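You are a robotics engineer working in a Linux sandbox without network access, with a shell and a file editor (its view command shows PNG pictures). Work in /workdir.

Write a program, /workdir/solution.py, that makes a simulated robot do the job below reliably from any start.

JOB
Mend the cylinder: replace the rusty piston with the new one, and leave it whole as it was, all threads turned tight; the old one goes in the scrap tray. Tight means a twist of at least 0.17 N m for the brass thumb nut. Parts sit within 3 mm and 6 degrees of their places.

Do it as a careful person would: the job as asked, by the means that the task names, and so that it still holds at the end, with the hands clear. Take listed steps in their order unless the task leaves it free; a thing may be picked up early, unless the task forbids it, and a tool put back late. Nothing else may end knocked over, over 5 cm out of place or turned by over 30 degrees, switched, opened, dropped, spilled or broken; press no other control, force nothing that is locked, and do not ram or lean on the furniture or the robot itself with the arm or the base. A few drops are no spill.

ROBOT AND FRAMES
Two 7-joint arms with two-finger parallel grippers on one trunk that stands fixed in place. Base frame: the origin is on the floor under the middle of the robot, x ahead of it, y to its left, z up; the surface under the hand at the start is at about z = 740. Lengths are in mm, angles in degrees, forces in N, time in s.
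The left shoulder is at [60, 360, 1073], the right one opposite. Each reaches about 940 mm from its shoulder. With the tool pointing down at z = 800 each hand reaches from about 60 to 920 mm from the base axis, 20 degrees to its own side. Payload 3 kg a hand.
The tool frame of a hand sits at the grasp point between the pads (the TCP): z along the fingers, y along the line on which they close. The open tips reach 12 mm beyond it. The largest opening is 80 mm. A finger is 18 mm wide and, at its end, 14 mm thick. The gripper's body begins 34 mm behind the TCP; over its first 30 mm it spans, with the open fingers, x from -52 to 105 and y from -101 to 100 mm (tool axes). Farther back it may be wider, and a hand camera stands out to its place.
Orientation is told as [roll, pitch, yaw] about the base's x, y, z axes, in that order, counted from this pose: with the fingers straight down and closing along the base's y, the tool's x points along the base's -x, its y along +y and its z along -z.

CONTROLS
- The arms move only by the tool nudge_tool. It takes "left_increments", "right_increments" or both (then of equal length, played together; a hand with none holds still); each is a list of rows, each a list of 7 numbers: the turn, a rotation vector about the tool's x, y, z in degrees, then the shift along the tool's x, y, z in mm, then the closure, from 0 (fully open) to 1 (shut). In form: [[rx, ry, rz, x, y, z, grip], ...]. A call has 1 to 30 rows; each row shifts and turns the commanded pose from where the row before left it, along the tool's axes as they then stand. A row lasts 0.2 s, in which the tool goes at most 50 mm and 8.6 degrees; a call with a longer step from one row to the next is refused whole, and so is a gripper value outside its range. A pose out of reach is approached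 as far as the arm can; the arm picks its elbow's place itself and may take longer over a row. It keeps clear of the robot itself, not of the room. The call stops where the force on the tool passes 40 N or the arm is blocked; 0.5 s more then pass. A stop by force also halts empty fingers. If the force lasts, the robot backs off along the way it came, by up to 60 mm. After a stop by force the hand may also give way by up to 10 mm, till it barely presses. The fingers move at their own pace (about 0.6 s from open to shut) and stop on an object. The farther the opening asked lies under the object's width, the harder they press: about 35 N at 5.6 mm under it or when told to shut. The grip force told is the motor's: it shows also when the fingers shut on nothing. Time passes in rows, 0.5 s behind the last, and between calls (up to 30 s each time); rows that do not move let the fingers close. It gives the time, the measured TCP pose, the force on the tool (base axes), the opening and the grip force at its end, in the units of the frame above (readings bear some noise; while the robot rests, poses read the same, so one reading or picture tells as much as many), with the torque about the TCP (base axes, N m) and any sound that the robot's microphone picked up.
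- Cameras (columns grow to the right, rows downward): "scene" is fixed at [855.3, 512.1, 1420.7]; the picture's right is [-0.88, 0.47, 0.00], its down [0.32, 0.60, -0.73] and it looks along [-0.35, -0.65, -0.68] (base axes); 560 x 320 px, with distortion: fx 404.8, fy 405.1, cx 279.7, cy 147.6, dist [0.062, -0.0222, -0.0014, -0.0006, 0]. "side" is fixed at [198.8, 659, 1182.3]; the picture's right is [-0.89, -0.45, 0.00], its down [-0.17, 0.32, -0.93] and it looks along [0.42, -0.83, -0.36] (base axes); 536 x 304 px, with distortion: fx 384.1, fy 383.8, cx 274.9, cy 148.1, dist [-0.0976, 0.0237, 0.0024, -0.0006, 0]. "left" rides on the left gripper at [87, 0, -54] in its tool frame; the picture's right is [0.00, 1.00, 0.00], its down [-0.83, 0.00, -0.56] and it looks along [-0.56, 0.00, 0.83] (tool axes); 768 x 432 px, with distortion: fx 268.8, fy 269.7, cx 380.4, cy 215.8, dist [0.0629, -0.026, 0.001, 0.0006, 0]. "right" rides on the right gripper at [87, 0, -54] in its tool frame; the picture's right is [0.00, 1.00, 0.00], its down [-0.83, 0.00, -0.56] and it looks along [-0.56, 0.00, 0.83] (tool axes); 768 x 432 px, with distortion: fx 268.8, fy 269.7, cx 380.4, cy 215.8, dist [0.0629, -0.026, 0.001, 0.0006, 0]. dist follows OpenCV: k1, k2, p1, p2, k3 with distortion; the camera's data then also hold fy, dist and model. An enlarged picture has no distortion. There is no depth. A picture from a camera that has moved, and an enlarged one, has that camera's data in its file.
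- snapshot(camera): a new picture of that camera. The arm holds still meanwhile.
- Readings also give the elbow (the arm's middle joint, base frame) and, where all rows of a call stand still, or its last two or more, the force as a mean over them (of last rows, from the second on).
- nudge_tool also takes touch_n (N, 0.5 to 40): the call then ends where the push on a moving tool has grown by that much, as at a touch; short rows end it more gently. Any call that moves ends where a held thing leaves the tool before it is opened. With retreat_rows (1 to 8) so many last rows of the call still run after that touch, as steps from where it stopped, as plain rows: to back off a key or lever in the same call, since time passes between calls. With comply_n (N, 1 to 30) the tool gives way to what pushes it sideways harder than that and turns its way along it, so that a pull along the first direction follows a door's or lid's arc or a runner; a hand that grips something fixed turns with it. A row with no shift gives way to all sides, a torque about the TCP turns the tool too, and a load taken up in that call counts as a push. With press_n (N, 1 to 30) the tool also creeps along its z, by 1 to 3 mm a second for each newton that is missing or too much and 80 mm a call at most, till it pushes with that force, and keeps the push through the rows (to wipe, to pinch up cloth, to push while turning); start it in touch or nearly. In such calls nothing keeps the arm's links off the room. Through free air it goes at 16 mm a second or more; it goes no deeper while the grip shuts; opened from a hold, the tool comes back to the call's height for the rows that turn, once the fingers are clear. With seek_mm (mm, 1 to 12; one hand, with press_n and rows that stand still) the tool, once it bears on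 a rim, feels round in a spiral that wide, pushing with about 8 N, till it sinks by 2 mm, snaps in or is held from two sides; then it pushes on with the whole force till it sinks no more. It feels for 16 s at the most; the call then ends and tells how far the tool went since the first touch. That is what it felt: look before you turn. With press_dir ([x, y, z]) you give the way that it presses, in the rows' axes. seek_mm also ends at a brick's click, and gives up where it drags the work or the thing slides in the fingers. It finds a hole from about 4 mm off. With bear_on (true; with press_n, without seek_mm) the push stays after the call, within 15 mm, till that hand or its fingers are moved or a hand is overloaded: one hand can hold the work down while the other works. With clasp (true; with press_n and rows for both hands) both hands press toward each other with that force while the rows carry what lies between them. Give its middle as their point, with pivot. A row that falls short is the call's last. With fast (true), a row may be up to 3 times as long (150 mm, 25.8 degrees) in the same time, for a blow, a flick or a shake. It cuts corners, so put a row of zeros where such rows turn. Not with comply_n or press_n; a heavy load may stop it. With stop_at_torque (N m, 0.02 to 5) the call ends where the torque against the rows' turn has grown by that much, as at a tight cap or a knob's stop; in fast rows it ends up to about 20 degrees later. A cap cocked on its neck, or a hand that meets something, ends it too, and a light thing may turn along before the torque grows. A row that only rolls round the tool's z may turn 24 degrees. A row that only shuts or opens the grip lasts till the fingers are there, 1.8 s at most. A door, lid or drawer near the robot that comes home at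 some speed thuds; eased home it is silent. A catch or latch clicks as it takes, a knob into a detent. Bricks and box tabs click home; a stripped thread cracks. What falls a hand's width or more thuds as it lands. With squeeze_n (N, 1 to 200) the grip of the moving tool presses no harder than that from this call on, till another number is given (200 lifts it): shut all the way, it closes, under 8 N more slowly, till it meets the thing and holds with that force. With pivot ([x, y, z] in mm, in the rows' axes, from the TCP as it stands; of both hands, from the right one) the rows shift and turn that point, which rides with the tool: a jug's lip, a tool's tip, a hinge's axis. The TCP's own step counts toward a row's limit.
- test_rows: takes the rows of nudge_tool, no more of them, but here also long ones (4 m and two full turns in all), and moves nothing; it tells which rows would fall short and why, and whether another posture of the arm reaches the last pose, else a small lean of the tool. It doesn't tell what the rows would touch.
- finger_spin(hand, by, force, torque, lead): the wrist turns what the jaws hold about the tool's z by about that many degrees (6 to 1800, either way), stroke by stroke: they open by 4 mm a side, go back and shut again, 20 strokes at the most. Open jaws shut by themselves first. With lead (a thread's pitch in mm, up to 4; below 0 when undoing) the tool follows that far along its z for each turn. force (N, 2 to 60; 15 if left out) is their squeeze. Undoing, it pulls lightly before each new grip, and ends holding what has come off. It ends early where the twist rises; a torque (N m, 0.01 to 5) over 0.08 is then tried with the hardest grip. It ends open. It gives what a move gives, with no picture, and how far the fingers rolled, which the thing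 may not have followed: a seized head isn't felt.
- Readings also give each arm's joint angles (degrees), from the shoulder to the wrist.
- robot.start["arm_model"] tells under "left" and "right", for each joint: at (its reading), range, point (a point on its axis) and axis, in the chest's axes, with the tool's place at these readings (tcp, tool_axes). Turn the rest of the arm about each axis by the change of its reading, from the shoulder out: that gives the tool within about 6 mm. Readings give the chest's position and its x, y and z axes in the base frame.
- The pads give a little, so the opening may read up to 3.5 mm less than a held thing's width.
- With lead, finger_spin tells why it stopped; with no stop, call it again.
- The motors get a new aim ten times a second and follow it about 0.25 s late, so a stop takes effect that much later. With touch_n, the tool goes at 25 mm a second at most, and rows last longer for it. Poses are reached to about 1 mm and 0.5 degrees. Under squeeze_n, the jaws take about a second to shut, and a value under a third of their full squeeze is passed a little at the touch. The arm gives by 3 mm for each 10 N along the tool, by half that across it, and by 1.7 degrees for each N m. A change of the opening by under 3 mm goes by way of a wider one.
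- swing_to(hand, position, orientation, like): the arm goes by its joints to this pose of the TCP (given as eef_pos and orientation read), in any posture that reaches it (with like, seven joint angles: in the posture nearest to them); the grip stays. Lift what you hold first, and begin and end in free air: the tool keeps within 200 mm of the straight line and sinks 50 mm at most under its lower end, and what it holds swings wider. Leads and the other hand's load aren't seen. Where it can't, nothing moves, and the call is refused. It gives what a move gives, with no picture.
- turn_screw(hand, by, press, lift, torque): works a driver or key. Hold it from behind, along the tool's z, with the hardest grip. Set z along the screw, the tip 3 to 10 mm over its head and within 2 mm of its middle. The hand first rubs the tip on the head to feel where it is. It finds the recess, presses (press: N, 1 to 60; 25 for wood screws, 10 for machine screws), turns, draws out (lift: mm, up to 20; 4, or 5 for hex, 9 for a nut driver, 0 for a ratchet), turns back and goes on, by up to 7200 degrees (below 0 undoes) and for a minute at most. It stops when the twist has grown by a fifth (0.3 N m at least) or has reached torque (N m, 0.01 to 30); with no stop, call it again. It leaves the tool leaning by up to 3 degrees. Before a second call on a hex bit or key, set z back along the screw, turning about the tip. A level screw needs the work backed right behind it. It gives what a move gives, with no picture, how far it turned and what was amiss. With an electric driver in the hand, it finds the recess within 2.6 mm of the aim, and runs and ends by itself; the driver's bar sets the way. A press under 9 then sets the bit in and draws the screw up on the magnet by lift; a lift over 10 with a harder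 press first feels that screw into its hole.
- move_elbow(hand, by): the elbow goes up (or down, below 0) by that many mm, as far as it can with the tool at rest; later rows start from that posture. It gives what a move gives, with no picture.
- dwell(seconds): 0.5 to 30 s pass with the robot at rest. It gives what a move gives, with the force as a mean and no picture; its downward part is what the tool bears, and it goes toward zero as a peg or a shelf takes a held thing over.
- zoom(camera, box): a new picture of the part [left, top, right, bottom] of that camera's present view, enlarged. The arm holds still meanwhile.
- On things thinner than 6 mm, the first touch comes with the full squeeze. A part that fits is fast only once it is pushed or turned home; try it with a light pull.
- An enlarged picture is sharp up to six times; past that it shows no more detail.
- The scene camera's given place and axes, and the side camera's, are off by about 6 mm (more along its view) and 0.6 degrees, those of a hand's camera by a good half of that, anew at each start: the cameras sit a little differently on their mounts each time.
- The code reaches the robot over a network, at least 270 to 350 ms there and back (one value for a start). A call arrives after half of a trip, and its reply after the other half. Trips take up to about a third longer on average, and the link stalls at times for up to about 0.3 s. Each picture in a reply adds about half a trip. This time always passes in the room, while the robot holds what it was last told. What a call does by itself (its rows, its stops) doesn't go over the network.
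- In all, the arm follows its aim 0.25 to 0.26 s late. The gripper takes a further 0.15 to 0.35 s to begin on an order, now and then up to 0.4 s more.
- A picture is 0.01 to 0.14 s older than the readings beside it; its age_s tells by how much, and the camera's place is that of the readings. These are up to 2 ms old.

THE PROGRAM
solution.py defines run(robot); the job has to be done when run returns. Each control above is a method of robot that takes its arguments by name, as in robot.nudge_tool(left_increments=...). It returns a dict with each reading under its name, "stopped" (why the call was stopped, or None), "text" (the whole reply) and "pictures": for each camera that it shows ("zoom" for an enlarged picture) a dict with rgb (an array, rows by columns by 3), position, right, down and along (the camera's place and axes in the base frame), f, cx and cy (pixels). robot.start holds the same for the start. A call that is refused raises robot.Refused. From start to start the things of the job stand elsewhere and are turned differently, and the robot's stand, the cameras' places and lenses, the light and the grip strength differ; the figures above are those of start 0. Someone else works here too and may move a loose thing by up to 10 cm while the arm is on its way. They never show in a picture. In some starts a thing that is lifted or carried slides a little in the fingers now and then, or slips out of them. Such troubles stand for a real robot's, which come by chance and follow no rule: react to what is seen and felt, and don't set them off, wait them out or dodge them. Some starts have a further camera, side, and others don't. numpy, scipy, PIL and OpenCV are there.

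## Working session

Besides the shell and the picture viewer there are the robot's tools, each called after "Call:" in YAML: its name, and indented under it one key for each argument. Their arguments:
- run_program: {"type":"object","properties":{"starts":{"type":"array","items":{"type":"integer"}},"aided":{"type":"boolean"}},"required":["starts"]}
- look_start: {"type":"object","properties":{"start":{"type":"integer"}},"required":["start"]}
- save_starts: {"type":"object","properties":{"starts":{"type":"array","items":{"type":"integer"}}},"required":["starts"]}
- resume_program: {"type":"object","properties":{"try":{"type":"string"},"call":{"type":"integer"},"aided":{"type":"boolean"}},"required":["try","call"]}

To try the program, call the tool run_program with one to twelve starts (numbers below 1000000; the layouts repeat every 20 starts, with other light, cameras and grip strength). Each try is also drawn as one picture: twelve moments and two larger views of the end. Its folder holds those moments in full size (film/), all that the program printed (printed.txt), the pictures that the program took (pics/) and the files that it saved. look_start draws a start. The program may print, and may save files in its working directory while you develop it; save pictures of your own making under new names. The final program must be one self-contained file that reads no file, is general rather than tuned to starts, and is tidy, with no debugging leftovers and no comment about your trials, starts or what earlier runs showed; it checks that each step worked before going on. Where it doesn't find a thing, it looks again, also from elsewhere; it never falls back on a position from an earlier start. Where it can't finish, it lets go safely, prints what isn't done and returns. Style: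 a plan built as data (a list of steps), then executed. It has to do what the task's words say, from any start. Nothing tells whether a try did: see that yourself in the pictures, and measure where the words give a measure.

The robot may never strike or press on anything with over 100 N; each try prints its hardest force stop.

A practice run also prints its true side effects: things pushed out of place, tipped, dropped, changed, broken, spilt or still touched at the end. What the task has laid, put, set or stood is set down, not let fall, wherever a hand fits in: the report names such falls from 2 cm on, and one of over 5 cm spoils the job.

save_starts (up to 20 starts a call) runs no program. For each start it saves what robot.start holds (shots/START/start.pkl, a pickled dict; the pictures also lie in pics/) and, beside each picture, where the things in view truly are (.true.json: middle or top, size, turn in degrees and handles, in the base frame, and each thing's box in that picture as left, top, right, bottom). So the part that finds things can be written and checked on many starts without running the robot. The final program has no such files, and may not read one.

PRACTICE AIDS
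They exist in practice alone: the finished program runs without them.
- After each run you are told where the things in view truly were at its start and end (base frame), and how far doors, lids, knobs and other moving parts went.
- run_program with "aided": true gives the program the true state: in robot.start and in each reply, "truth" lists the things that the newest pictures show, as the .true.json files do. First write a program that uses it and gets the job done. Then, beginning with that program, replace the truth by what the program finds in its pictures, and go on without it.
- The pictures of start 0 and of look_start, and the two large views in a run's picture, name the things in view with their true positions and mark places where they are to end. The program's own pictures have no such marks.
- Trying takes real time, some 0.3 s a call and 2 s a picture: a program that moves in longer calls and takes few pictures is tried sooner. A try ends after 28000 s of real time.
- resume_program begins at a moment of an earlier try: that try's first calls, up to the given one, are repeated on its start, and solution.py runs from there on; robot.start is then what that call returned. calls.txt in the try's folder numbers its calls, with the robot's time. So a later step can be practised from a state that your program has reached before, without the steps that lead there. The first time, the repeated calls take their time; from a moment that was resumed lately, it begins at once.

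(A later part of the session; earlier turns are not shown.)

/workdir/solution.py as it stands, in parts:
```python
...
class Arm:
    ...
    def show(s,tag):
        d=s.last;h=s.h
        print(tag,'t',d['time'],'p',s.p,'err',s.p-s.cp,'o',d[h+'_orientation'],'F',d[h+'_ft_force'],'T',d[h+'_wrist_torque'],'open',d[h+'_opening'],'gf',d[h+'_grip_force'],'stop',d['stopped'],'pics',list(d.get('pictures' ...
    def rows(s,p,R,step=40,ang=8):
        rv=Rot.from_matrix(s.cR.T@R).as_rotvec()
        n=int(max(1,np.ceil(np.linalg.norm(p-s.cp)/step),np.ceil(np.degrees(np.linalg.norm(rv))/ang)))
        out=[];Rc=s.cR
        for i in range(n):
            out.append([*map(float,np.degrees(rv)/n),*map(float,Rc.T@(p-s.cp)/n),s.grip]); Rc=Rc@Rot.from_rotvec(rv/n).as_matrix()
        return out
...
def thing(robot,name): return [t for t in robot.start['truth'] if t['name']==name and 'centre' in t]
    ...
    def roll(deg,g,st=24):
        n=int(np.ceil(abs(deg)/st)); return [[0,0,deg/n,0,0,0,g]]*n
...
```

View /workdir/my/a.png

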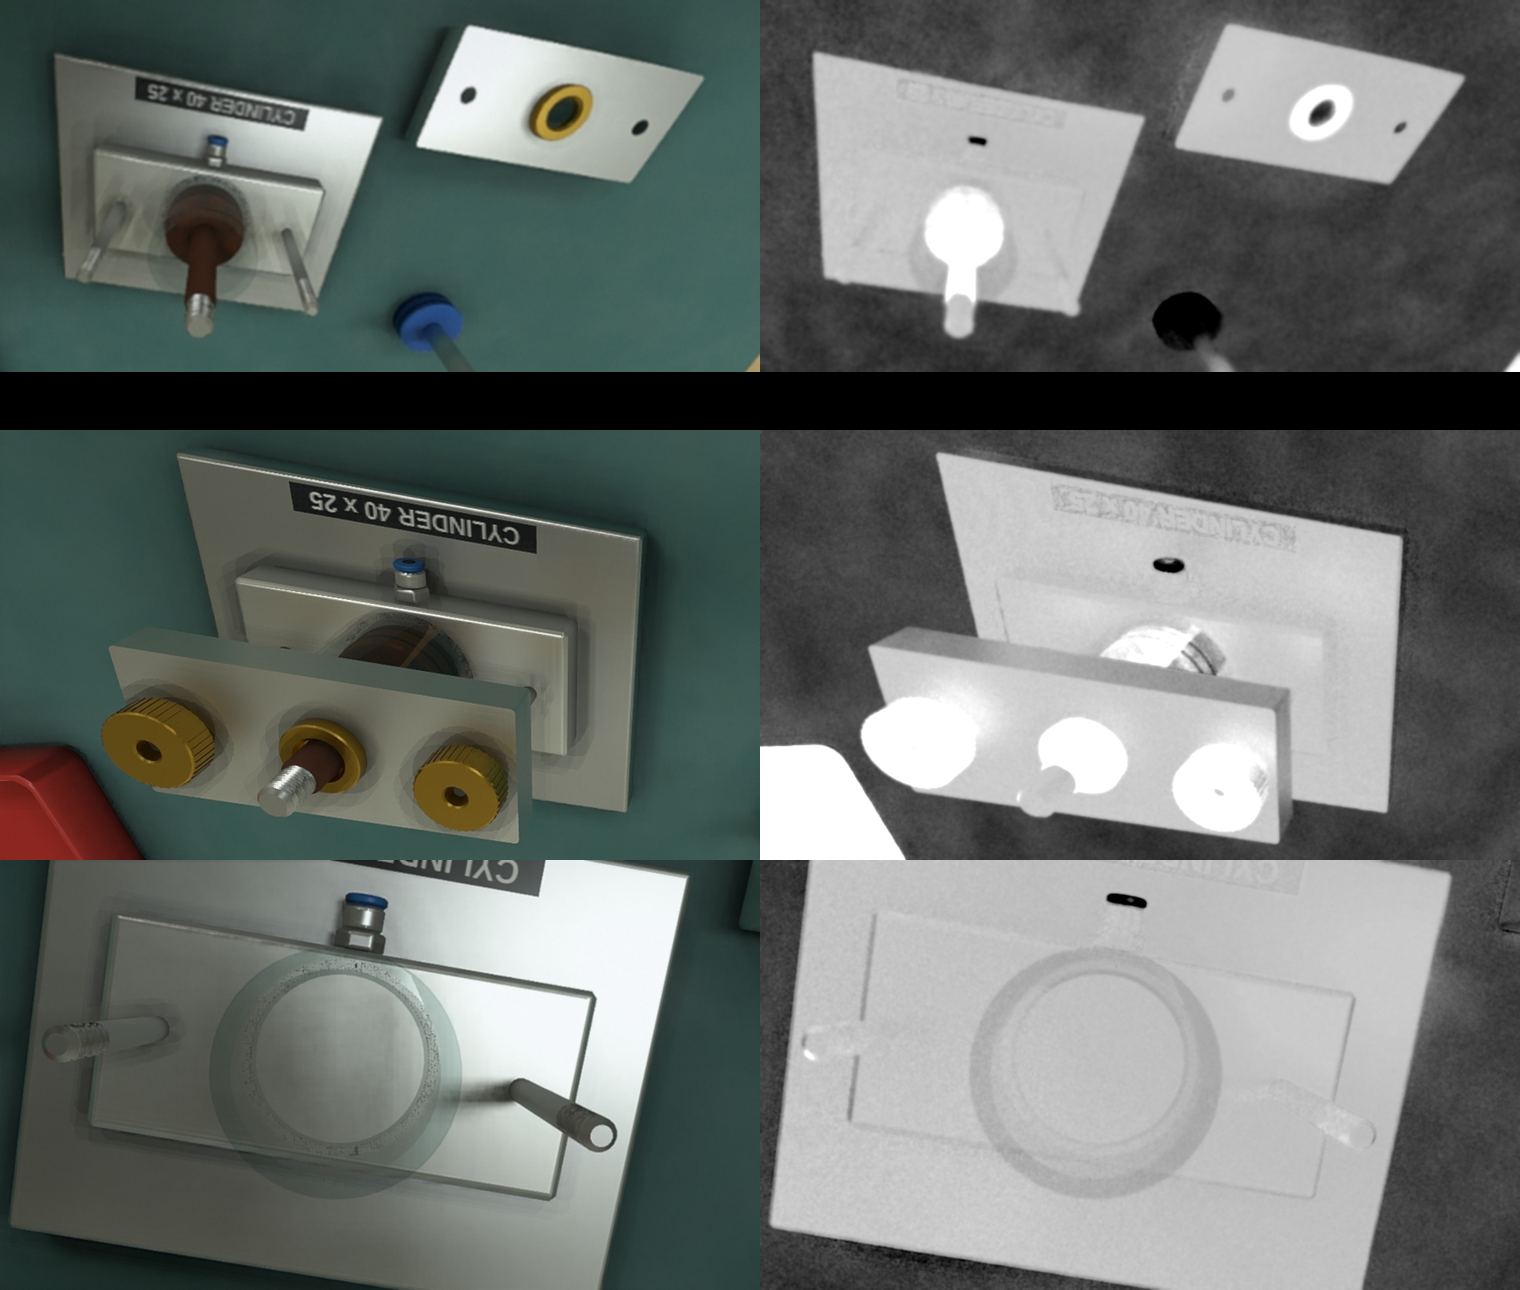

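```bash
cd /workdir; cat > t5.py <<'E'
import pickle,numpy as np,cv2
from scipy.optimize import least_squares
from scipy.ndimage import map_coordinates
from scipy.spatial.transform import Rotation as Rot
np.set_printoptions(precision=3,suppress=True,linewidth=160)
log=pickle.load(open('runs/003_start0/log.pkl','rb'))
M=np.array([[0,1,0],[-.827,0,-.5622],[-.5622,0,.827]]).T; T=np.array([86.7,0,-53.8])
a=np.linspace(0,2*np.pi,72,endpoint=False); D=np.c_[np.cos(a),np.sin(a)]
def solid(prof): return np.concatenate([np.c_[r*D,np.full(72,z)] for r,z in prof])
obs=[]
init=np.array([[510,-11,863],[525,75,863],[517,32,854.]])
for i,(tag,p,R,z) in enumerate(log[:6]):
    A=np.array([z['right'],z['down'],z['along']]).T; A=Rot.from_matrix(A).as_matrix()
    f=cv2.GaussianBlur(z['rgb'].astype(np.float32),(0,0),0.8)
    y=(f[...,1]-f[...,2])/(f[...,1]+f[...,2]+10)
    m=(y>0.33).astype(np.uint8)
    cs,_=cv2.findContours(m,cv2.RETR_EXTERNAL,cv2.CHAIN_APPROX_NONE)
    for c in cs:
        if cv2.contourArea(c)<2000: continue
        h=cv2.convexHull(c); c=c[:,0].astype(float)
        keep=np.array([cv2.pointPolygonTest(h,tuple(q),True)<3 for q in c])&(c[:,0]>1)&(c[:,1]>1)&(c[:,0]<766)&(c[:,1]<433)
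        e=(c[keep]-[z['cx'],z['cy']])/z['f']
        q=(init-z['position'])@A; k=np.argmin(np.linalg.norm(q[:,:2]/q[:,2:]-e.mean(0),axis=1))
        if i>=5 and k!=0: continue
        obs.append((i,k,e[::2],z['position'],A,p+R@T,R@M,z['f']))
def res(x,mode,det=False,use=range(6)):
    dR=Rot.from_rotvec(np.radians(x[:3])).as_matrix(); P=x[6:15].reshape(3,3)
    out=[]
    for i,k,e,C,A,C2,A2,f in obs:
        if i not in use: continue
        r0,h0=(x[16],6) if k==2 else (x[15],11.5)
        if mode==1: C=C2
        C=C+A@M.T@x[3:6]; A=A@dR
        def miss(prof):
            q=(solid(prof)+P[k]-C)@A; h=((q[:,:2]/q[:,2:])@D.T).max(0)
            return ((e@D.T-h).max(1)+.5/f)*q[:,2].mean()
        top=[(r0-.6,0),(r0,-.8)]
        r=np.minimum(miss(top),0)+np.maximum(miss(top+[(r0,-h0)]),0); out.append(r)
        if det: print(i,k,len(r),np.median(r).round(2),np.sqrt(np.mean(r**2)).round(2))
    return np.concatenate(out+[x[:3]/5,x[3:6]/30,(x[15:17]-[12.2,11.5])*30])
for mode,use in [(0,range(6)),(1,range(6)),(0,[0,1,2,3]),(0,[1,2,3,4]),(0,[0,3,4,5])]:
    x0=np.r_[np.zeros(6),init.ravel(),12.2,11.5]
    s=least_squares(res,x0,args=(mode,False,use),loss='soft_l1',f_scale=.15)
    print(mode,list(use),round(s.cost,2),s.x[:6],s.x[6:15],s.x[15:],np.linalg.norm(s.x[6:8]-s.x[9:11]).round(2))
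    if mode==0 and len(use)==6: X=s.x
# plate
def rect(z,c,yaw,half,zz,reach=4):
    A=Rot.from_matrix(np.array([z['right'],z['down'],z['along']]).T).as_matrix(); C=z['position']+A@M.T@X[3:6]; A=A@Rot.from_rotvec(np.radians(X[:3])).as_matrix()
    K=np.array([[z['f'],0,z['cx']],[0,z.get('fy',z['f']),z['cy']],[0,0,1]]); dist=np.array(z.get('dist',np.zeros(5)),float)
    f=cv2.GaussianBlur(z['rgb'].astype(np.float32),(0,0),0.7); lin=f[...,1]-f[...,0]; t=lin/(f[...,1]+f[...,0]+10)
    P=[];N=[]
    for ax in (0,1):
        for sg in (-1,1):
            for u in np.arange(-half[1-ax]+5,half[1-ax]-4,2.):
                p=np.zeros(2);n=np.zeros(2);p[ax]=sg*half[ax];p[1-ax]=u;n[ax]=sg;P.append(p);N.append(n)
    P=np.array(P);N=np.array(N); x=np.array([*c,np.radians(yaw),0.])
    for it in range(3):
        R=np.array([[np.cos(x[2]),-np.sin(x[2])],[np.sin(x[2]),np.cos(x[2])]]); s=np.linspace(-reach,reach,41)
        W=(P[:,None]+N[:,None]*s[None,:,None])@R.T+x[:2]
        q=(np.c_[W.reshape(-1,2),np.full(W.size//2,zz)]-C)@A
        uv=cv2.projectPoints(q,np.zeros(3),np.zeros(3),K,dist)[0].reshape(-1,2)
        pr=map_coordinates(t,uv.T[::-1],order=1,cval=np.nan).reshape(len(P),-1)
        o=pr[:,-6:].mean(1);i=pr[:,:6].mean(1)
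        ok=(o>.13)&(i<.07)&(i>-.05)&np.isfinite(pr).all(1)
        fr=np.clip((o[:,None]-pr)/(o-i)[:,None],0,1); fr=np.clip((fr-.3)/.4,0,1); d=-reach+2*reach*fr.mean(1)
        J=np.c_[N@R.T,P[:,0]*N[:,1]-P[:,1]*N[:,0],np.ones(len(P))][ok]
        r=least_squares(lambda v:np.r_[J@v-d[ok],v[3]*2],np.zeros(4),loss='cauchy',f_scale=.3)
        x[:3]+=r.x[:3]
    return x[:2].round(2),np.degrees(x[2]).round(2),r.x[3].round(2),ok.sum(),np.median(abs(r.fun)).round(2)
L=pickle.load(open('runs/007_start0/log.pkl','rb'))
for zz in (762,764,766):
  print(zz)
  for k in (4,5,8,10,13,15): print('  ',L[k][0],rect(L[k][3],(518,31),81,(80,60),zz))
for k in (7,8,10,11): print('  cover',L[k][0],rect(L[k][3],(469,199),81,(58,25),772))
E
time python3 t5.py
```

```text
0 [0, 1, 2, 3, 4, 5] 13.31 [ 0.313  0.129 -0.044 -0.865  6.035  1.874] [509.656 -11.359 862.799 524.685  75.236 862.71  517.132  31.891 854.146] [12.415 11.616] 87.89
1 [0, 1, 2, 3, 4, 5] 25.85 [ 0.39   0.031  0.649 -1.891  6.348  2.997] [509.841 -10.9   861.461 525.814  75.289 861.749 517.765  32.161 853.128] [12.398 11.564] 87.66
0 [0, 1, 2, 3] 9.35 [ 0.166  0.022  0.283 -1.768  6.217  4.11 ] [509.476 -10.682 862.872 524.801  74.564 862.877 517.143  31.889 854.167] [12.202 11.496] 86.61
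0 [1, 2, 3, 4] 7.86 [ 0.229  0.198 -0.171 -1.896  5.775  4.12 ] [509.805 -10.717 862.818 524.447  74.611 862.634 517.127  31.875 854.034] [12.202 11.494] 86.58
0 [0, 3, 4, 5] 5.91 [ 0.854  0.043 -0.457 -3.69   5.212  3.074] [510.372 -11.779 863.182 524.619  73.649 862.521 517.343  30.872 854.291] [12.204 11.492] 86.61
762
   covergrip (array([517.67,  34.11]), np.float64(80.18), np.float64(2.21), np.int64(155), np.float64(0.04))
   coverhand (array([517.7 ,  32.99]), np.float64(80.17), np.float64(1.68), np.int64(127), np.float64(0.09))
   bare (array([518.4 ,  31.36]), np.float64(80.26), np.float64(1.71), np.int64(245), np.float64(0.18))
   rustyhand (array([517.84,  32.76]), np.float64(80.28), np.float64(1.51), np.int64(195), np.float64(0.07))
   bare (array([518.28,  31.43]), np.float64(80.33), np.float64(1.54), np.int64(173), np.float64(0.07))
   bare (array([516.47,  31.68]), np.float64(80.44), np.float64(1.51), np.int64(137), np.float64(0.06))
764
   covergrip (array([517.37,  33.21]), np.float64(80.21), np.float64(1.39), np.int64(156), np.float64(0.05))
   coverhand (array([517.53,  32.42]), np.float64(80.17), np.float64(1.16), np.int64(127), np.float64(0.1))
   bare (array([517.69,  31.45]), np.float64(80.28), np.float64(1.2), np.int64(248), np.float64(0.12))
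   rustyhand (array([517.7 ,  32.41]), np.float64(80.3), np.float64(1.11), np.int64(215), np.float64(0.1))
   bare (array([517.71,  31.47]), np.float64(80.32), np.float64(0.85), np.int64(174), np.float64(0.06))
   bare (array([516.5 ,  31.69]), np.float64(80.44), np.float64(0.85), np.int64(136), np.float64(0.06))
766
   covergrip (array([517.09,  32.28]), np.float64(80.22), np.float64(0.53), np.int64(156), np.float64(0.04))
   coverhand (array([517.35,  31.83]), np.float64(80.18), np.float64(0.61), np.int64(127), np.float64(0.09))
   bare (array([516.97,  31.53]), np.float64(80.28), np.float64(0.62), np.int64(250), np.float64(0.09))
   rustyhand (array([517.6 ,  32.16]), np.float64(80.3), np.float64(0.68), np.int64(222), np.float64(0.1))
   bare (array([517.14,  31.5 ]), np.float64(80.32), np.float64(0.16), np.int64(174), np.float64(0.06))
   bare (array([516.54,  31.71]), np.float64(80.43), np.float64(0.19), np.int64(131), np.float64(0.06))
  cover covermat (array([469.32, 198.65]), np.float64(80.08), np.float64(0.25), np.int64(96), np.float64(0.03))
  cover bare (array([468.98, 197.84]), np.float64(80.15), np.float64(0.64), np.int64(143), np.float64(0.08))
  cover rustyhand (array([470.32, 197.78]), np.float64(80.09), np.float64(1.06), np.int64(135), np.float64(0.13))
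  cover rustyhand (array([469.96, 198.76]), np.float64(80.08), np.float64(0.43), np.int64(142), np.float64(0.04))
real	0m22.622s
user	0m25.277s
sys	0m0.586s
```

```bash
cd /workdir
mkdir -p src; cat > src/p1.py <<'E'
"""Mend the demonstration cylinder: swap its rusty piston for the new one.

The hand cameras are calibrated on the thumb nuts, every part is looked at
just before it is gripped or fitted, and every step checks its own result.
Lengths are in mm, angles in degrees; a pose is a 4 x 4 matrix in the base frame.
"""
from dataclasses import dataclass

import cv2
import numpy as np
from scipy.ndimage import map_coordinates
from scipy.optimize import least_squares
from scipy.spatial.transform import Rotation


class Setback(Exception):
    """A step did not work out and may be tried again."""


# ---------------------------------------------------------------- geometry

def frame(shift=(0, 0, 0), turn=(0, 0, 0)):
    """The pose with this position and this rotation vector."""
    pose = np.eye(4)
    pose[:3, :3] = cv2.Rodrigues(np.radians(np.array(turn, float)))[0]
    pose[:3, 3] = shift
    return pose


def upright(position, yaw=0.0):
    return frame(position, (0, 0, yaw))


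def raised(pose, by):
    return frame((0, 0, by)) @ pose


def inverse(pose):
    return np.linalg.inv(pose)


def apply(pose, points):
    return np.asarray(points, float) @ pose[:3, :3].T + pose[:3, 3]


def turn_of(pose):
    return np.degrees(Rotation.from_matrix(pose[:3, :3]).as_rotvec())


def yaw_of(pose):
    return np.degrees(np.arctan2(-pose[0, 1], pose[1, 1]))


def tilt_of(pose):
    return np.degrees(np.arccos(np.clip(pose[2, 2], -1, 1)))


def apart(one, other):
    return np.linalg.norm(one[:3, 3] - other[:3, 3])


def nearest_angle(angle, to, period=360.0):
    return angle + period * round((to - angle) / period)


FINGERS_DOWN = np.diag([-1.0, 1.0, -1.0, 1.0])


def tool_pose(position, yaw, lean=0.0):
    """The tool pointing down; a positive lean swings the fingers away from the camera."""
    return upright(position, yaw) @ frame(turn=(0, -lean, 0)) @ FINGERS_DOWN


COMPASS = np.array([[np.cos(a), np.sin(a)] for a in np.radians(np.arange(0, 360, 5))])


def lathe(*profile):
    """Points on a round body with these (radius, height) circles."""
    return np.concatenate([np.c_[r * COMPASS, np.full(len(COMPASS), z)] for r, z in profile])


def slab(half_x, half_y, heights, corner=0.0):
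    """Points on a box with rounded upright edges."""
    ring = np.sign(COMPASS + 1e-9) * [half_x - corner, half_y - corner] + corner * COMPASS
    return np.concatenate([np.c_[ring, np.full(len(ring), z)] for z in heights])


# ---------------------------------------------------------------- the things of the job

@dataclass(frozen=True, eq=False)
class Kind:
    """A sort of thing; its origin is the middle of its foot."""
    colour: str
    hull: np.ndarray        # its coloured patch stays inside the outline of these points
    core: np.ndarray        # and covers the outline of these
    blocks: tuple           # (half x, half y, top) of the boxes that a hand must miss
    grip_height: float = 0.0
    width: float = 0.0      # between the jaws
    opening: float = 0.0    # of the jaws on their way to it
    leans: tuple = (0,)     # at which it may be gripped
    is_round: bool = True

    @property
    def middle(self):
        return (self.hull.min(0) + self.hull.max(0)) / 2


NUT_RIM = ((11.8, 15.0), (12.4, 14.2))
BUSH_RIM = ((11.0, 26.0), (11.6, 25.2))
PISTON_HEAD = ((18.8, 0.0), (19.5, 0.8), (19.5, 15.2), (18.8, 16.0))
PISTON_LENGTH = 94.0
PISTON_BLOCKS = ((20, 20, 16), (6, 6, PISTON_LENGTH))
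PISTON_LEANS = (0, 12, 24, -12)

NUT = Kind("brass", lathe(*NUT_RIM, (12.4, 3.5)), lathe(*NUT_RIM), ((13, 13, 15),), 15.0, 24.4, 40.0)
COVER = Kind("brass", lathe(*BUSH_RIM, (11.6, 20.0)), lathe(*BUSH_RIM), ((58, 25, 26),), 21.0, 49.6, 68.0,
             is_round=False)
NEW_PISTON = Kind("blue", lathe(*PISTON_HEAD), lathe(*PISTON_HEAD), PISTON_BLOCKS, 72.0, 11.4, 34.0, PISTON_LEANS)
RUSTY_PISTON = Kind("rust", lathe(*PISTON_HEAD, (6.0, 80.0)), lathe(*PISTON_HEAD, (6.0, 80.0)), PISTON_BLOCKS,
                    72.0, 11.4, 34.0, PISTON_LEANS)
TRAY = Kind("red", slab(80, 60, (0, 30), 10), slab(80, 60, (0, 30), 10), ((80, 60, 30),), is_round=False)

BASE_PLATE = (80.0, 60.0, 14.5)     # half x, half y and height of the bare metal faces
COVER_PLATE = (58.0, 25.0, 20.0)
CYLINDER_BLOCKS = ((80, 60, 15), (58, 28, 82), (47, 4, 107))
STUD_OFFSET = 44.0                  # from the bore's axis, along the cylinder's x
NUT_SEAT, COVER_SEAT, PISTON_SEAT = 96.0, 76.0, 34.0
BARREL_TOP, STUD_TOP, ROD_TOP = 82.0, 107.0, 128.0
TRAY_FLOOR = 4.0
TABLE_HEIGHT, MAT_THICKNESS = 740.0, 12.0
LEAFLET_GAP, LEAFLET_SLOPE = 20.0, np.radians(26)   # it leans back from behind the mat


@dataclass(eq=False)
class Thing:
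    name: str
    kind: Kind
    seat: np.ndarray = None     # its place in the cylinder's frame
    fitted: bool = False        # whether it is in that place
    pose: np.ndarray = None     # where it was last seen while loose
    sure: bool = False          # whether that pose was measured from close by


E
cat > src/p2.py <<'E'
# ---------------------------------------------------------------- pictures

MAT_COLOUR = np.array([0.67, 1.0, 0.97])


@dataclass
class Patch:
    """A connected area of one colour, in undistorted picture coordinates at unit distance."""
    edge: np.ndarray
    middle: np.ndarray
    area: float
    whole: bool


def white_balance(picture):
    """The gains that give the mat its own colour in this camera."""
    pixels = picture["rgb"].reshape(-1, 3).astype(float)
    r, g, b = pixels.T
    on_mat = (g - r > 0.1 * (g + r + 10)) & (abs(b - g) < 0.15 * (b + g + 10)) & (g > 30)
    if on_mat.mean() < 0.01:
        return np.ones(3)
    seen = np.median(pixels[on_mat], axis=0)
    return MAT_COLOUR * seen[1] / seen


def camera_pose(picture):
    pose = frame(picture["position"])
    axes = np.array([picture["right"], picture["down"], picture["along"]]).T
    pose[:3, :3] = Rotation.from_matrix(axes).as_matrix()
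    return pose


class Lens:
    def __init__(self, picture):
        self.focal = np.array([picture["f"], picture.get("fy", picture["f"])], float)
        self.centre = np.array([picture["cx"], picture["cy"]], float)
        self.bend = np.array(picture.get("dist", np.zeros(5)), float)
        self.size = np.array(picture["rgb"].shape[1::-1])

    def pixels(self, points):
        """Where points, given in the camera's frame, show; far outside if they do not."""
        x, y = (points[..., i] / np.maximum(points[..., 2], 1e-3) for i in (0, 1))
        k1, k2, p1, p2, k3 = self.bend
        shrink = np.minimum(1.0, 2.0 / np.maximum(np.hypot(x, y), 1e-9))
        x, y = x * shrink, y * shrink
        rr = x * x + y * y
        radial = 1 + rr * (k1 + rr * (k2 + rr * k3))
        bent = np.stack([x * radial + 2 * p1 * x * y + p2 * (rr + 2 * x * x),
                         y * radial + 2 * p2 * x * y + p1 * (rr + 2 * y * y)], axis=-1)
        return bent / shrink[..., None] * self.focal + self.centre

    def rays(self, pixels):
        bent = (np.asarray(pixels, float) - self.centre) / self.focal
        return cv2.undistortPoints(bent.reshape(-1, 1, 2), np.eye(3), self.bend).reshape(-1, 2)


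class View:
    """A picture, reduced to two colour contrasts, with the pose of its camera."""

    def __init__(self, picture, gains, correction=np.eye(4)):
        self.lens = Lens(picture)
        self.given = camera_pose(picture)
        self.pose = self.given @ correction
        r, g, b = cv2.split(cv2.GaussianBlur((picture["rgb"] * gains).astype(np.float32), (0, 0), 0.7))
        self.warm = (r - g) / (r + g + 10)
        self.yellow = (g - b) / (g + b + 10)
        self.light = g

    def mask(self, colour):
        warm, yellow = self.warm, self.yellow
        return {
            "mat": lambda: (warm < -0.11) & (abs(yellow) < 0.1),
            "metal": lambda: (abs(warm + 0.01) < 0.07) & (abs(yellow) < 0.1),
            "brass": lambda: (yellow > 0.31) & (warm > -0.12) & (warm < 0.22),
            "blue": lambda: (yellow < -0.13) & (warm < -0.08),
            "red": lambda: warm > 0.33,
            "rust": lambda: (warm > 0.11) & (warm < 0.36) & (yellow > 0.04) & (yellow < 0.3) & (yellow < 1.4 * warm),
        }[colour]().astype(np.uint8)

    def sample(self, image, points, outside=np.nan):
        """The values of an image of this view at points in the room."""
        pixels = self.lens.pixels(apply(inverse(self.pose), points))
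        return map_coordinates(image.astype(np.float32), [pixels[..., 1], pixels[..., 0]], order=1, cval=outside)

    def at_height(self, ray, height):
        direction = self.pose[:3, :3] @ [*ray, 1.0]
        return self.pose[:3, 3] + direction * (height - self.pose[2, 3]) / min(direction[2], -1e-3)

    def flattened(self, points):
        """Points in the room as undistorted picture coordinates."""
        local = apply(inverse(self.pose), points)
        return local[:, :2] / np.maximum(local[:, 2:], 1e-3)

    def patches(self, colour, near):
        """The patches of a colour, with gaps and specks of 2 mm at the point `near` smoothed away."""
        scale = self.lens.focal[0] / max(apply(inverse(self.pose), near)[2], 60.0)
        brush = cv2.getStructuringElement(cv2.MORPH_ELLIPSE, (2 * int(1.2 * scale + 0.5) + 1,) * 2)
        mask = cv2.morphologyEx(self.mask(colour), cv2.MORPH_CLOSE, brush)
        mask = cv2.morphologyEx(mask, cv2.MORPH_OPEN, brush)
        found = []
        for contour in cv2.findContours(mask, cv2.RETR_EXTERNAL, cv2.CHAIN_APPROX_NONE)[0]:
            if len(contour) < 12:
                continue
            hull = cv2.convexHull(contour)
            points = contour[::max(1, len(contour) // 150), 0].astype(float)
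            inside = np.all((points > 1) & (points < self.lens.size - 2), axis=1)
            outer = np.array([cv2.pointPolygonTest(hull, tuple(p), True) < 1 + 0.4 * scale for p in points])
            moments = cv2.moments(self.lens.rays(hull[:, 0]).astype(np.float32) * 1000)
            if moments["m00"] <= 0 or (inside & outer).sum() < 8:
                continue
            points = points[inside & outer]
            outward = points - hull[:, 0].mean(0)
            points += 0.5 * outward / np.maximum(np.linalg.norm(outward, axis=1, keepdims=True), 1)
            middle = np.array([moments["m10"], moments["m01"]]) / moments["m00"] / 1000
            found.append(Patch(self.lens.rays(points), middle, moments["m00"] / 1e6, bool(inside.all())))
        return found

    def fullness(self, patch, kind, pose):
        """The area of a patch as a share of what this kind of thing would cover there."""
        outline = cv2.convexHull(self.flattened(apply(pose, kind.hull)).astype(np.float32) * 1000)
        return patch.area * 1e6 / max(cv2.contourArea(outline), 1e-6)

    def patch_of(self, kind, pose, within):
        """The patch that shows a thing expected at this pose, or None."""
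        middle = apply(pose, kind.middle)
        ray = self.flattened([middle])[0]
        depth = apply(inverse(self.pose), middle)[2]
        fits = [(np.linalg.norm(patch.middle - ray) * depth, patch) for patch in self.patches(kind.colour, middle)
                if 0.4 < self.fullness(patch, kind, pose) < 2.2]
        distance, patch = min(fits, key=lambda fit: fit[0], default=(np.inf, None))
        return patch if distance < within else None

    def sightings(self, kind, level):
        """Poses of all that could be this kind of thing standing at this level."""
        poses = []
        for patch in self.patches(kind.colour, self.at_height((0, 0), level)):
            pose = upright(self.at_height(patch.middle, level + kind.middle[2]) - kind.middle)
            if 0.45 < self.fullness(patch, kind, pose) < 2.0:
                poses.append((pose, patch))
        return poses


def outline_miss(camera, edge, kind, pose):
    """By how many mm each ray of a patch's edge misses the outline of a thing."""
    def beyond(points):
        local = apply(inverse(camera) @ pose, points)
        extent = ((local[:, :2] / local[:, 2:]) @ COMPASS.T).max(0)
        return (edge @ COMPASS.T - extent).max(1) * local[:, 2].mean()
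    return np.maximum(beyond(kind.hull), 0) + np.minimum(beyond(kind.core), 0)


def fit_outline(kind, seen, guess, spread, tolerance=0.3):
    """Fit a pose to (view, patch) pairs; gives it and the typical miss.

    `spread` says how far it may stray from the guess: three shifts and three
    turns along the guess's own axes, about the thing's middle; 0 holds one fast.
    """
    spread = np.array(spread, float)
    free = spread > 0
    middle = frame(kind.middle)

    def pose_at(values):
        change = np.zeros(6)
        change[free] = values
        return guess @ middle @ frame(change[:3], change[3:]) @ inverse(middle)

    def misses(values):
        return np.concatenate([outline_miss(view.pose, patch.edge, kind, pose_at(values)) for view, patch in seen])

    values = np.zeros(free.sum())
    for loss in ("soft_l1", "cauchy"):
        values = least_squares(lambda v: np.r_[misses(v), v / spread[free]], values, loss=loss,
                               f_scale=tolerance, diff_step=None, max_nfev=40).x
    return pose_at(values), np.percentile(abs(misses(values)), 75)


def search_plate(view, plate, level, xs, ys):
    """The likeliest pose of a bare metal rectangle on the mat, and its score from 0 to 1."""
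    half_x, half_y, top = plate
    cell = xs[1] - xs[0]
    points = np.stack([*np.meshgrid(xs, ys, indexing="ij"), np.full((len(xs), len(ys)), level + top)], axis=-1)
    mat, metal = (view.sample(view.mask(colour), points, 0.0) for colour in ("mat", "metal"))
    count = int((np.hypot(half_x, half_y) + 12) / cell)
    u, v = np.meshgrid(*[np.arange(-count, count + 1) * cell] * 2, indexing="ij")
    best = (None, 0.0)
    for yaw in range(0, 180, 4):
        c, s = np.cos(np.radians(yaw)), np.sin(np.radians(yaw))
        out = np.maximum(abs(c * u + s * v) - half_x, abs(c * v - s * u) - half_y)
        inner, outer = ((ring / ring.sum()).astype(np.float32) for ring in ((out < 0) & (out > -10), (out > 0) & (out < 10)))
        score = (cv2.filter2D(metal - mat, -1, inner, borderType=cv2.BORDER_CONSTANT)
                 + cv2.filter2D(mat - metal, -1, outer, borderType=cv2.BORDER_CONSTANT)) / 2
        i, j = np.unravel_index(score.argmax(), score.shape)
        if score[i, j] > best[1]:
            best = (upright((xs[i], ys[j], level), yaw), float(score[i, j]))
    return best


def fit_plate(view, plate, guess):
    """Fit an upright pose to the edges where a metal rectangle meets the mat; None if too few show."""
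    *half, top = plate
    spots, normals = [], []
    for axis in (0, 1):
        along = np.arange(5 - half[1 - axis], half[1 - axis] - 4, 2.0)
        for sign in (-1, 1):
            spots += [np.roll([sign * half[axis], a], axis) for a in along]
            normals += [np.roll([sign, 0], axis)] * len(along)
    spots, normals = np.array(spots), np.array(normals, float)
    slopes = np.c_[normals, np.radians(spots[:, 0] * normals[:, 1] - spots[:, 1] * normals[:, 0]), np.ones(len(spots))]
    pose = guess
    for span in (9.0, 5.0, 3.5):
        lines = spots[:, None] + normals[:, None] * np.linspace(-span, span, 41)[:, None]
        warm = view.sample(view.warm, apply(pose, np.dstack([lines, np.full(lines.shape[:2], top)])))
        inner, outer = warm[:, :5].mean(1), warm[:, -5:].mean(1)
        clear = np.isfinite(warm).all(1) & (abs(inner + 0.01) < 0.065) & (outer < -0.12)
        if clear.sum() < 20:
            return None
        share = (warm[clear] - outer[clear, None]) / (inner - outer)[clear, None]
        edge = span * (2 * np.clip((share - 0.3) / 0.4, 0, 1).mean(1) - 1)
        fit = least_squares(lambda v: np.r_[slopes[clear] @ v - edge, 3 * (v[3] - 0.3)], np.zeros(4),
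                            loss="cauchy", f_scale=span / 12)
        pose = pose @ upright((*fit.x[:2], 0), fit.x[2])
    agreeing = abs(normals[clear][abs(fit.fun[:-1]) < 0.6]).sum(0)
    return pose if agreeing.min() >= 10 and agreeing.sum() >= 0.25 * len(spots) else None


E
cat > src/p3.py <<'E'
# ---------------------------------------------------------------- an arm

FINGER_LENGTH = 12.0        # beyond the TCP
WRIST_BEHIND, WRIST_ASIDE, WRIST_REACH = 207.0, 88.0, 700.0
ROLL_MIDDLE, ROLL_STROKE = -45.0, 288.0     # of the last joint


class Arm:
    """One arm with its gripper and hand camera."""

    def __init__(self, robot, name):
        self.robot, self.name = robot, name
        self.side = 1 if name == "right" else -1
        start = robot.start
        self.shoulder = np.add(start["chest position"], start["arm_model"][name]["point"][1])
        self.read(start)
        self.closure = 1 - min(self.opening, 80.0) / 80
        picture = start["pictures"][name]
        self.lens, self.gains = Lens(picture), white_balance(picture)
        self.mounts = [inverse(self.pose) @ camera_pose(picture)]
        self.correction = np.eye(4)     # of the camera's given pose
        self.held = None
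        self.grip = None                # the held thing's pose in the tool's frame

    def read(self, reply):
        def reading(key):
            return reply[f"{self.name}_{key}"]
        self.pose = frame(reading("eef_pos"))
        self.pose[:3, :3] = Rotation.from_euler("xyz", reading("orientation"), degrees=True).as_matrix()
        self.pose = self.pose @ FINGERS_DOWN
        self.force = np.array(reply.get(f"{self.name}_mean force", reading("ft_force")))
        self.opening = reading("opening")
        self.roll = reading("joint angles")[6]

    @property
    def mount(self):
        """The camera's given pose in the tool's frame, averaged over all looks."""
        return np.mean(self.mounts, axis=0)

    def look(self, points=None, margin=10.0):
        """A view through the hand camera, enlarged round these points if any are given."""
        if points is None:
            picture = self.robot.snapshot(camera=self.name)["pictures"][self.name]
        else:
            local = apply(inverse(self.pose @ self.mount @ self.correction), points)
            pixels = self.lens.pixels(local)
            border = margin * self.lens.focal[0] / max(local[:, 2].min(), 50.0)
            low = np.clip(pixels.min(0) - border, 0, self.lens.size - 40)
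            high = np.clip(pixels.max(0) + border, low + 38, self.lens.size - 1)
            picture = self.robot.zoom(camera=self.name, box=[int(v) for v in (*low, *high)])["pictures"]["zoom"]
        view = View(picture, self.gains, self.correction)
        self.mounts.append(inverse(self.pose) @ view.given)
        self.pose[:3, 3] = apply(view.given, inverse(self.mount)[:3, 3])
        return view

    def heading(self, position):
        return np.degrees(np.arctan2(position[1] - self.shoulder[1], position[0] - self.shoulder[0]))

    def yaw_at(self, position, roll):
        """The tool's yaw when it is at this position with the last joint at this angle."""
        return self.heading(position) - self.side * roll

    def overreach(self, pose):
        """By how many mm a pose lies beyond comfortable reach."""
        x, y, z = apply(inverse(pose), self.shoulder)
        return np.hypot(z + WRIST_BEHIND, np.hypot(x, y) - WRIST_ASIDE) - WRIST_REACH

    def row(self, turn=(0, 0, 0), shift=(0, 0, 0)):
        return [*map(float, turn), *map(float, shift), float(self.closure)]

    def jaw_rows(self, opening):
        self.closure = 1 - opening / 80
        return [self.row()]

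    def roll_rows(self, angle, step=24.0):
        count = int(np.ceil(abs(angle) / step))
        return [self.row(turn=(0, 0, angle / count)) for _ in range(count)]

    def shift_rows(self, shift, step):
        """Rows for a straight shift given in the base's axes."""
        count = max(1, int(np.ceil(np.linalg.norm(shift) / step)))
        return [self.row(shift=self.pose[:3, :3].T @ shift / count)] * count

    def rows_to(self, target, step):
        """Rows for a straight move; a wide turn goes the way that the last joint allows."""
        here = self.pose
        first = nearest_angle(yaw_of(here), self.yaw_at(here[:3, 3], self.roll))
        last = nearest_angle(yaw_of(target), first)
        middle = self.yaw_at(target[:3, 3], ROLL_MIDDLE)
        if abs(last - first) > 5:
            last = nearest_angle(last, middle)
        lean = frame(turn=(0, 0, -first)) @ here
        change = turn_of(inverse(lean) @ frame(turn=(0, 0, -last)) @ target)
        angle = abs(last - first) + np.linalg.norm(change)
        count = max(1, int(np.ceil(max(apart(here, target) / step, angle / 8))))
        poses = []
        for share in np.linspace(0, 1, count + 1):
            pose = frame(turn=(0, 0, first + share * (last - first))) @ lean @ frame(turn=share * change)
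            pose[:3, 3] = here[:3, 3] + share * (target[:3, 3] - here[:3, 3])
            poses.append(pose)
        steps = [inverse(a) @ b for a, b in zip(poses, poses[1:])]
        return [self.row(turn_of(s), s[:3, 3]) for s in steps]

    def play(self, rows, **options):
        """Run rows; gives the reason if they were stopped. Notices a lost load."""
        stopped = None
        for first in range(0, len(rows), 30):
            reply = self.robot.nudge_tool(**{f"{self.name}_increments": rows[first:first + 30]}, **options)
            self.read(reply)
            stopped = reply["stopped"]
            if stopped:
                break
        if self.held and self.opening < self.held.kind.width / 2:
            lost, self.held = self.held, None
            lost.pose, lost.sure = self.pose @ self.grip, False
            raise Setback(f"the {lost.name} slipped out of the fingers")
        return stopped

    def set_jaws(self, opening, **options):
        self.play(self.jaw_rows(opening), **options)

    def move(self, target, step=40.0):
        """Move through free air."""
        stopped = self.play(self.rows_to(target, step) + [self.row()])
        if stopped or apart(self.pose, target) > 12:
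            raise Setback(f"the {self.name} arm did not get where it was going ({stopped})")

    def creep(self, target, force=6.0, step=5.0):
        """Move slowly until something is touched; gives whether it was."""
        return bool(self.play(self.rows_to(target, step), touch_n=force))

    def settle(self, target, tolerance=0.7):
        """Take out the small error that is left after a move."""
        for _ in range(3):
            if apart(self.pose, target) < tolerance or self.creep(target):
                break

    def rise(self, height):
        if self.pose[2, 3] < height - 3:
            self.move(raised(self.pose, height - self.pose[2, 3]), 25.0)


E
```

```text
(no output)
```

```bash
cd /workdir; cat > t6.py <<'E'
exec(open('src/p1.py').read()+open('src/p2.py').read())
import pickle,time
np.set_printoptions(precision=2,suppress=True,linewidth=160)
L=pickle.load(open('runs/007_start0/log.pkl','rb'))
M=frame(); M[:3,:3]=np.array([[0,1,0],[-.827,0,-.5622],[-.5622,0,.827]]).T
corr=frame(M[:3,:3].T@[-.865,6.035,1.874],[.313,.129,-.044])
g=white_balance(L[8][3]); print(g)
V=[View(l[3],g,corr) for l in L]
for h in (14,15,16,17,18):
    H=((18.8, 0.0), (19.5, 0.8), (19.5, h-.8), (18.8, h)); K=Kind('blue',lathe(*H),lathe(*H),())
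    for k in (16,11):
        p=V[k].patch_of(K,upright((601,180,752)),15); t=time.time(); q,m=fit_outline(K,[(V[k],p)],upright((601,180,752)),(20,20,0,0,0,0)); print(h,k,q[:3,3],round(m,2),len(p.edge),round(time.time()-t,2))
for k,K,P in [(0,NUT,(449,-130,752)),(8,NUT,(449,-130,752)),(8,NUT,(451,-190,752)),(7,COVER,(469,199,752)),(8,COVER,(469,199,752)),(2,COVER,(517,32,828)),(3,COVER,(517,32,828)),(4,COVER,(517,32,828)),(12,RUSTY_PISTON,(627,-216,756)),(9,RUSTY_PISTON,(517,32,786)),(11,RUSTY_PISTON,(516,32,876)),(1,NUT,(525,75,906)),(6,COVER,(518,31,903))]:
    p=V[k].patch_of(K,upright(P),15)
    if p is None: print(k,'none'); continue
    q,m=fit_outline(K,[(V[k],p)],upright(P),(20,20,0,0,0,0)); q2,m2=fit_outline(K,[(V[k],p)],upright(P),(20,20,20,0,0,0)); print(k,L[k][0],q[:3,3],round(m,2),len(p.edge),round(V[k].fullness(p,K,q),2),q2[:3,3],round(m2,2),L[k][1])
for P,p in V[8].sightings(TRAY,752):
    for y in (0,60,120): q,m=fit_outline(TRAY,[(V[8],p)],P@upright((0,0,0),y),(50,50,0,0,0,90),1); print('tray',q[:3,3],yaw_of(q),m)
xs,ys=np.arange(330,900,2.5),np.arange(-500,500,2.5)
for k in (4,5,8,10):
  for pl in (BASE_PLATE,COVER_PLATE):
    t=time.time(); P,s=search_plate(V[k],pl,752,xs,ys); q=fit_plate(V[k],pl,P); print(k,P[:3,3],yaw_of(P),round(s,2),q is not None and (q[:3,3],round(yaw_of(q),2)),round(time.time()-t,2))
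E
python3 t6.py
```

```text
[0.99 1.   1.04]
14 16 [601.72 179.83 752.  ] 0.77 120 0.06
14 11 [602.1 181.1 752. ] 1.24 221 0.08
15 16 [601.74 179.85 752.  ] 0.54 120 0.04
15 11 [602.12 181.14 752.  ] 0.79 221 0.05
16 16 [601.76 179.85 752.  ] 0.3 120 0.06
16 11 [602.12 181.2  752.  ] 0.47 221 0.05
17 16 [601.64 179.86 752.  ] 0.16 120 0.03
17 11 [601.97 180.96 752.  ] 0.28 221 0.03
18 16 [601.54 179.87 752.  ] 0.31 120 0.03
18 11 [601.9  180.85 752.  ] 0.56 221 0.04
0 nutmat [ 449.45 -130.63  752.  ] 0.13 186 0.99 [ 447.23 -130.43  756.12] 0.05 [ 450.7 -130.3  898.3]
8 bare [ 448.73 -130.67  752.  ] 0.12 119 0.91 [ 448.79 -131.35  751.17] 0.11 [516.8  32.5 940.4]
8 bare [ 450.12 -190.2   752.  ] 0.14 122 0.89 [ 450.52 -194.41  748.12] 0.15 [516.8  32.5 940.4]
7 covermat [469.43 199.   752.  ] 0.06 160 0.93 [469.58 199.57 750.96] 0.05 [469.5 199.3 900.8]
8 bare [468.43 197.21 752.  ] 0.4 96 0.8 [471.13 208.11 738.25] 0.17 [516.8  32.5 940.4]
2 nonuts [516.2  31.6 828. ] 0.1 129 0.91 [515.    31.67 829.63] 0.05 [515.9  30.6 940.1]
3 nonuts [516.2   31.41 828.  ] 0.05 124 0.87 [516.28  31.74 827.65] 0.04 [517.4  31.5 910.7]
4 covergrip [516.43  30.05 828.  ] 0.14 153 0.85 [517.01  32.39 826.88] 0.09 [517.1  31.8 849.9]
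12 tray [ 627.01 -216.58  756.  ] 0.26 105 0.89 [ 626.68 -216.55  757.19] 0.18 [ 628.2 -217.1  920.9]
9 withrusty [529.33  30.85 786.  ] 1.75 68 0.63 [528.42  30.77 788.35] 1.93 [516.8  32.5 940.4]
11 rustyhand [517.21  34.97 876.  ] 0.88 63 0.84 [517.21  34.98 875.97] 0.88 [516.7  32.6 960.5]
1 nuthand [524.25  73.09 906.  ] 0.27 184 1.02 [525.97  76.05 907.81] 0.06 [525.6  75.5 921.2]
6 coverhand [516.79  30.28 903.  ] 0.04 207 0.96 [516.81  30.37 902.96] 0.04 [517.7  31.2 924.4]
tray [ 603.15 -204.61  752.  ] 4.442340415966605 20.75081204789539
tray [ 618.57 -211.63  752.  ] 62.446162117060005 11.886438842639741
tray [ 615.11 -224.47  752.  ] 119.18021904309526 13.782020379673735
4 [517.5  32.5 752. ] 80.0 0.57 (array([517.02,  32.05, 752.  ]), np.float64(80.22)) 1.18
4 [507.5 -22.5 752. ] 168.0 0.7 (array([507.32, -22.76, 752.  ]), np.float64(170.3)) 1.08
5 [517.5  30.  752. ] 80.0 0.43 (array([517.31,  31.67, 752.  ]), np.float64(80.18)) 0.92
5 [507.5 -22.5 752. ] 172.0 0.63 (array([507.84, -22.25, 752.  ]), np.float64(170.13)) 1.18
8 [517.5  32.5 752. ] 80.0 0.86 (array([516.78,  31.54, 752.  ]), np.float64(80.29)) 1.3
8 [470.  197.5 752. ] 80.0 0.91 (array([468.99, 197.87, 752.  ]), np.float64(80.15)) 1.21
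10 [517.5  32.5 752. ] 80.0 0.8 (array([517.56,  31.99, 752.  ]), np.float64(80.3)) 1.09
10 [470.  197.5 752. ] 80.0 0.83 (array([470.33, 197.79, 752.  ]), np.float64(80.12)) 1.16
```

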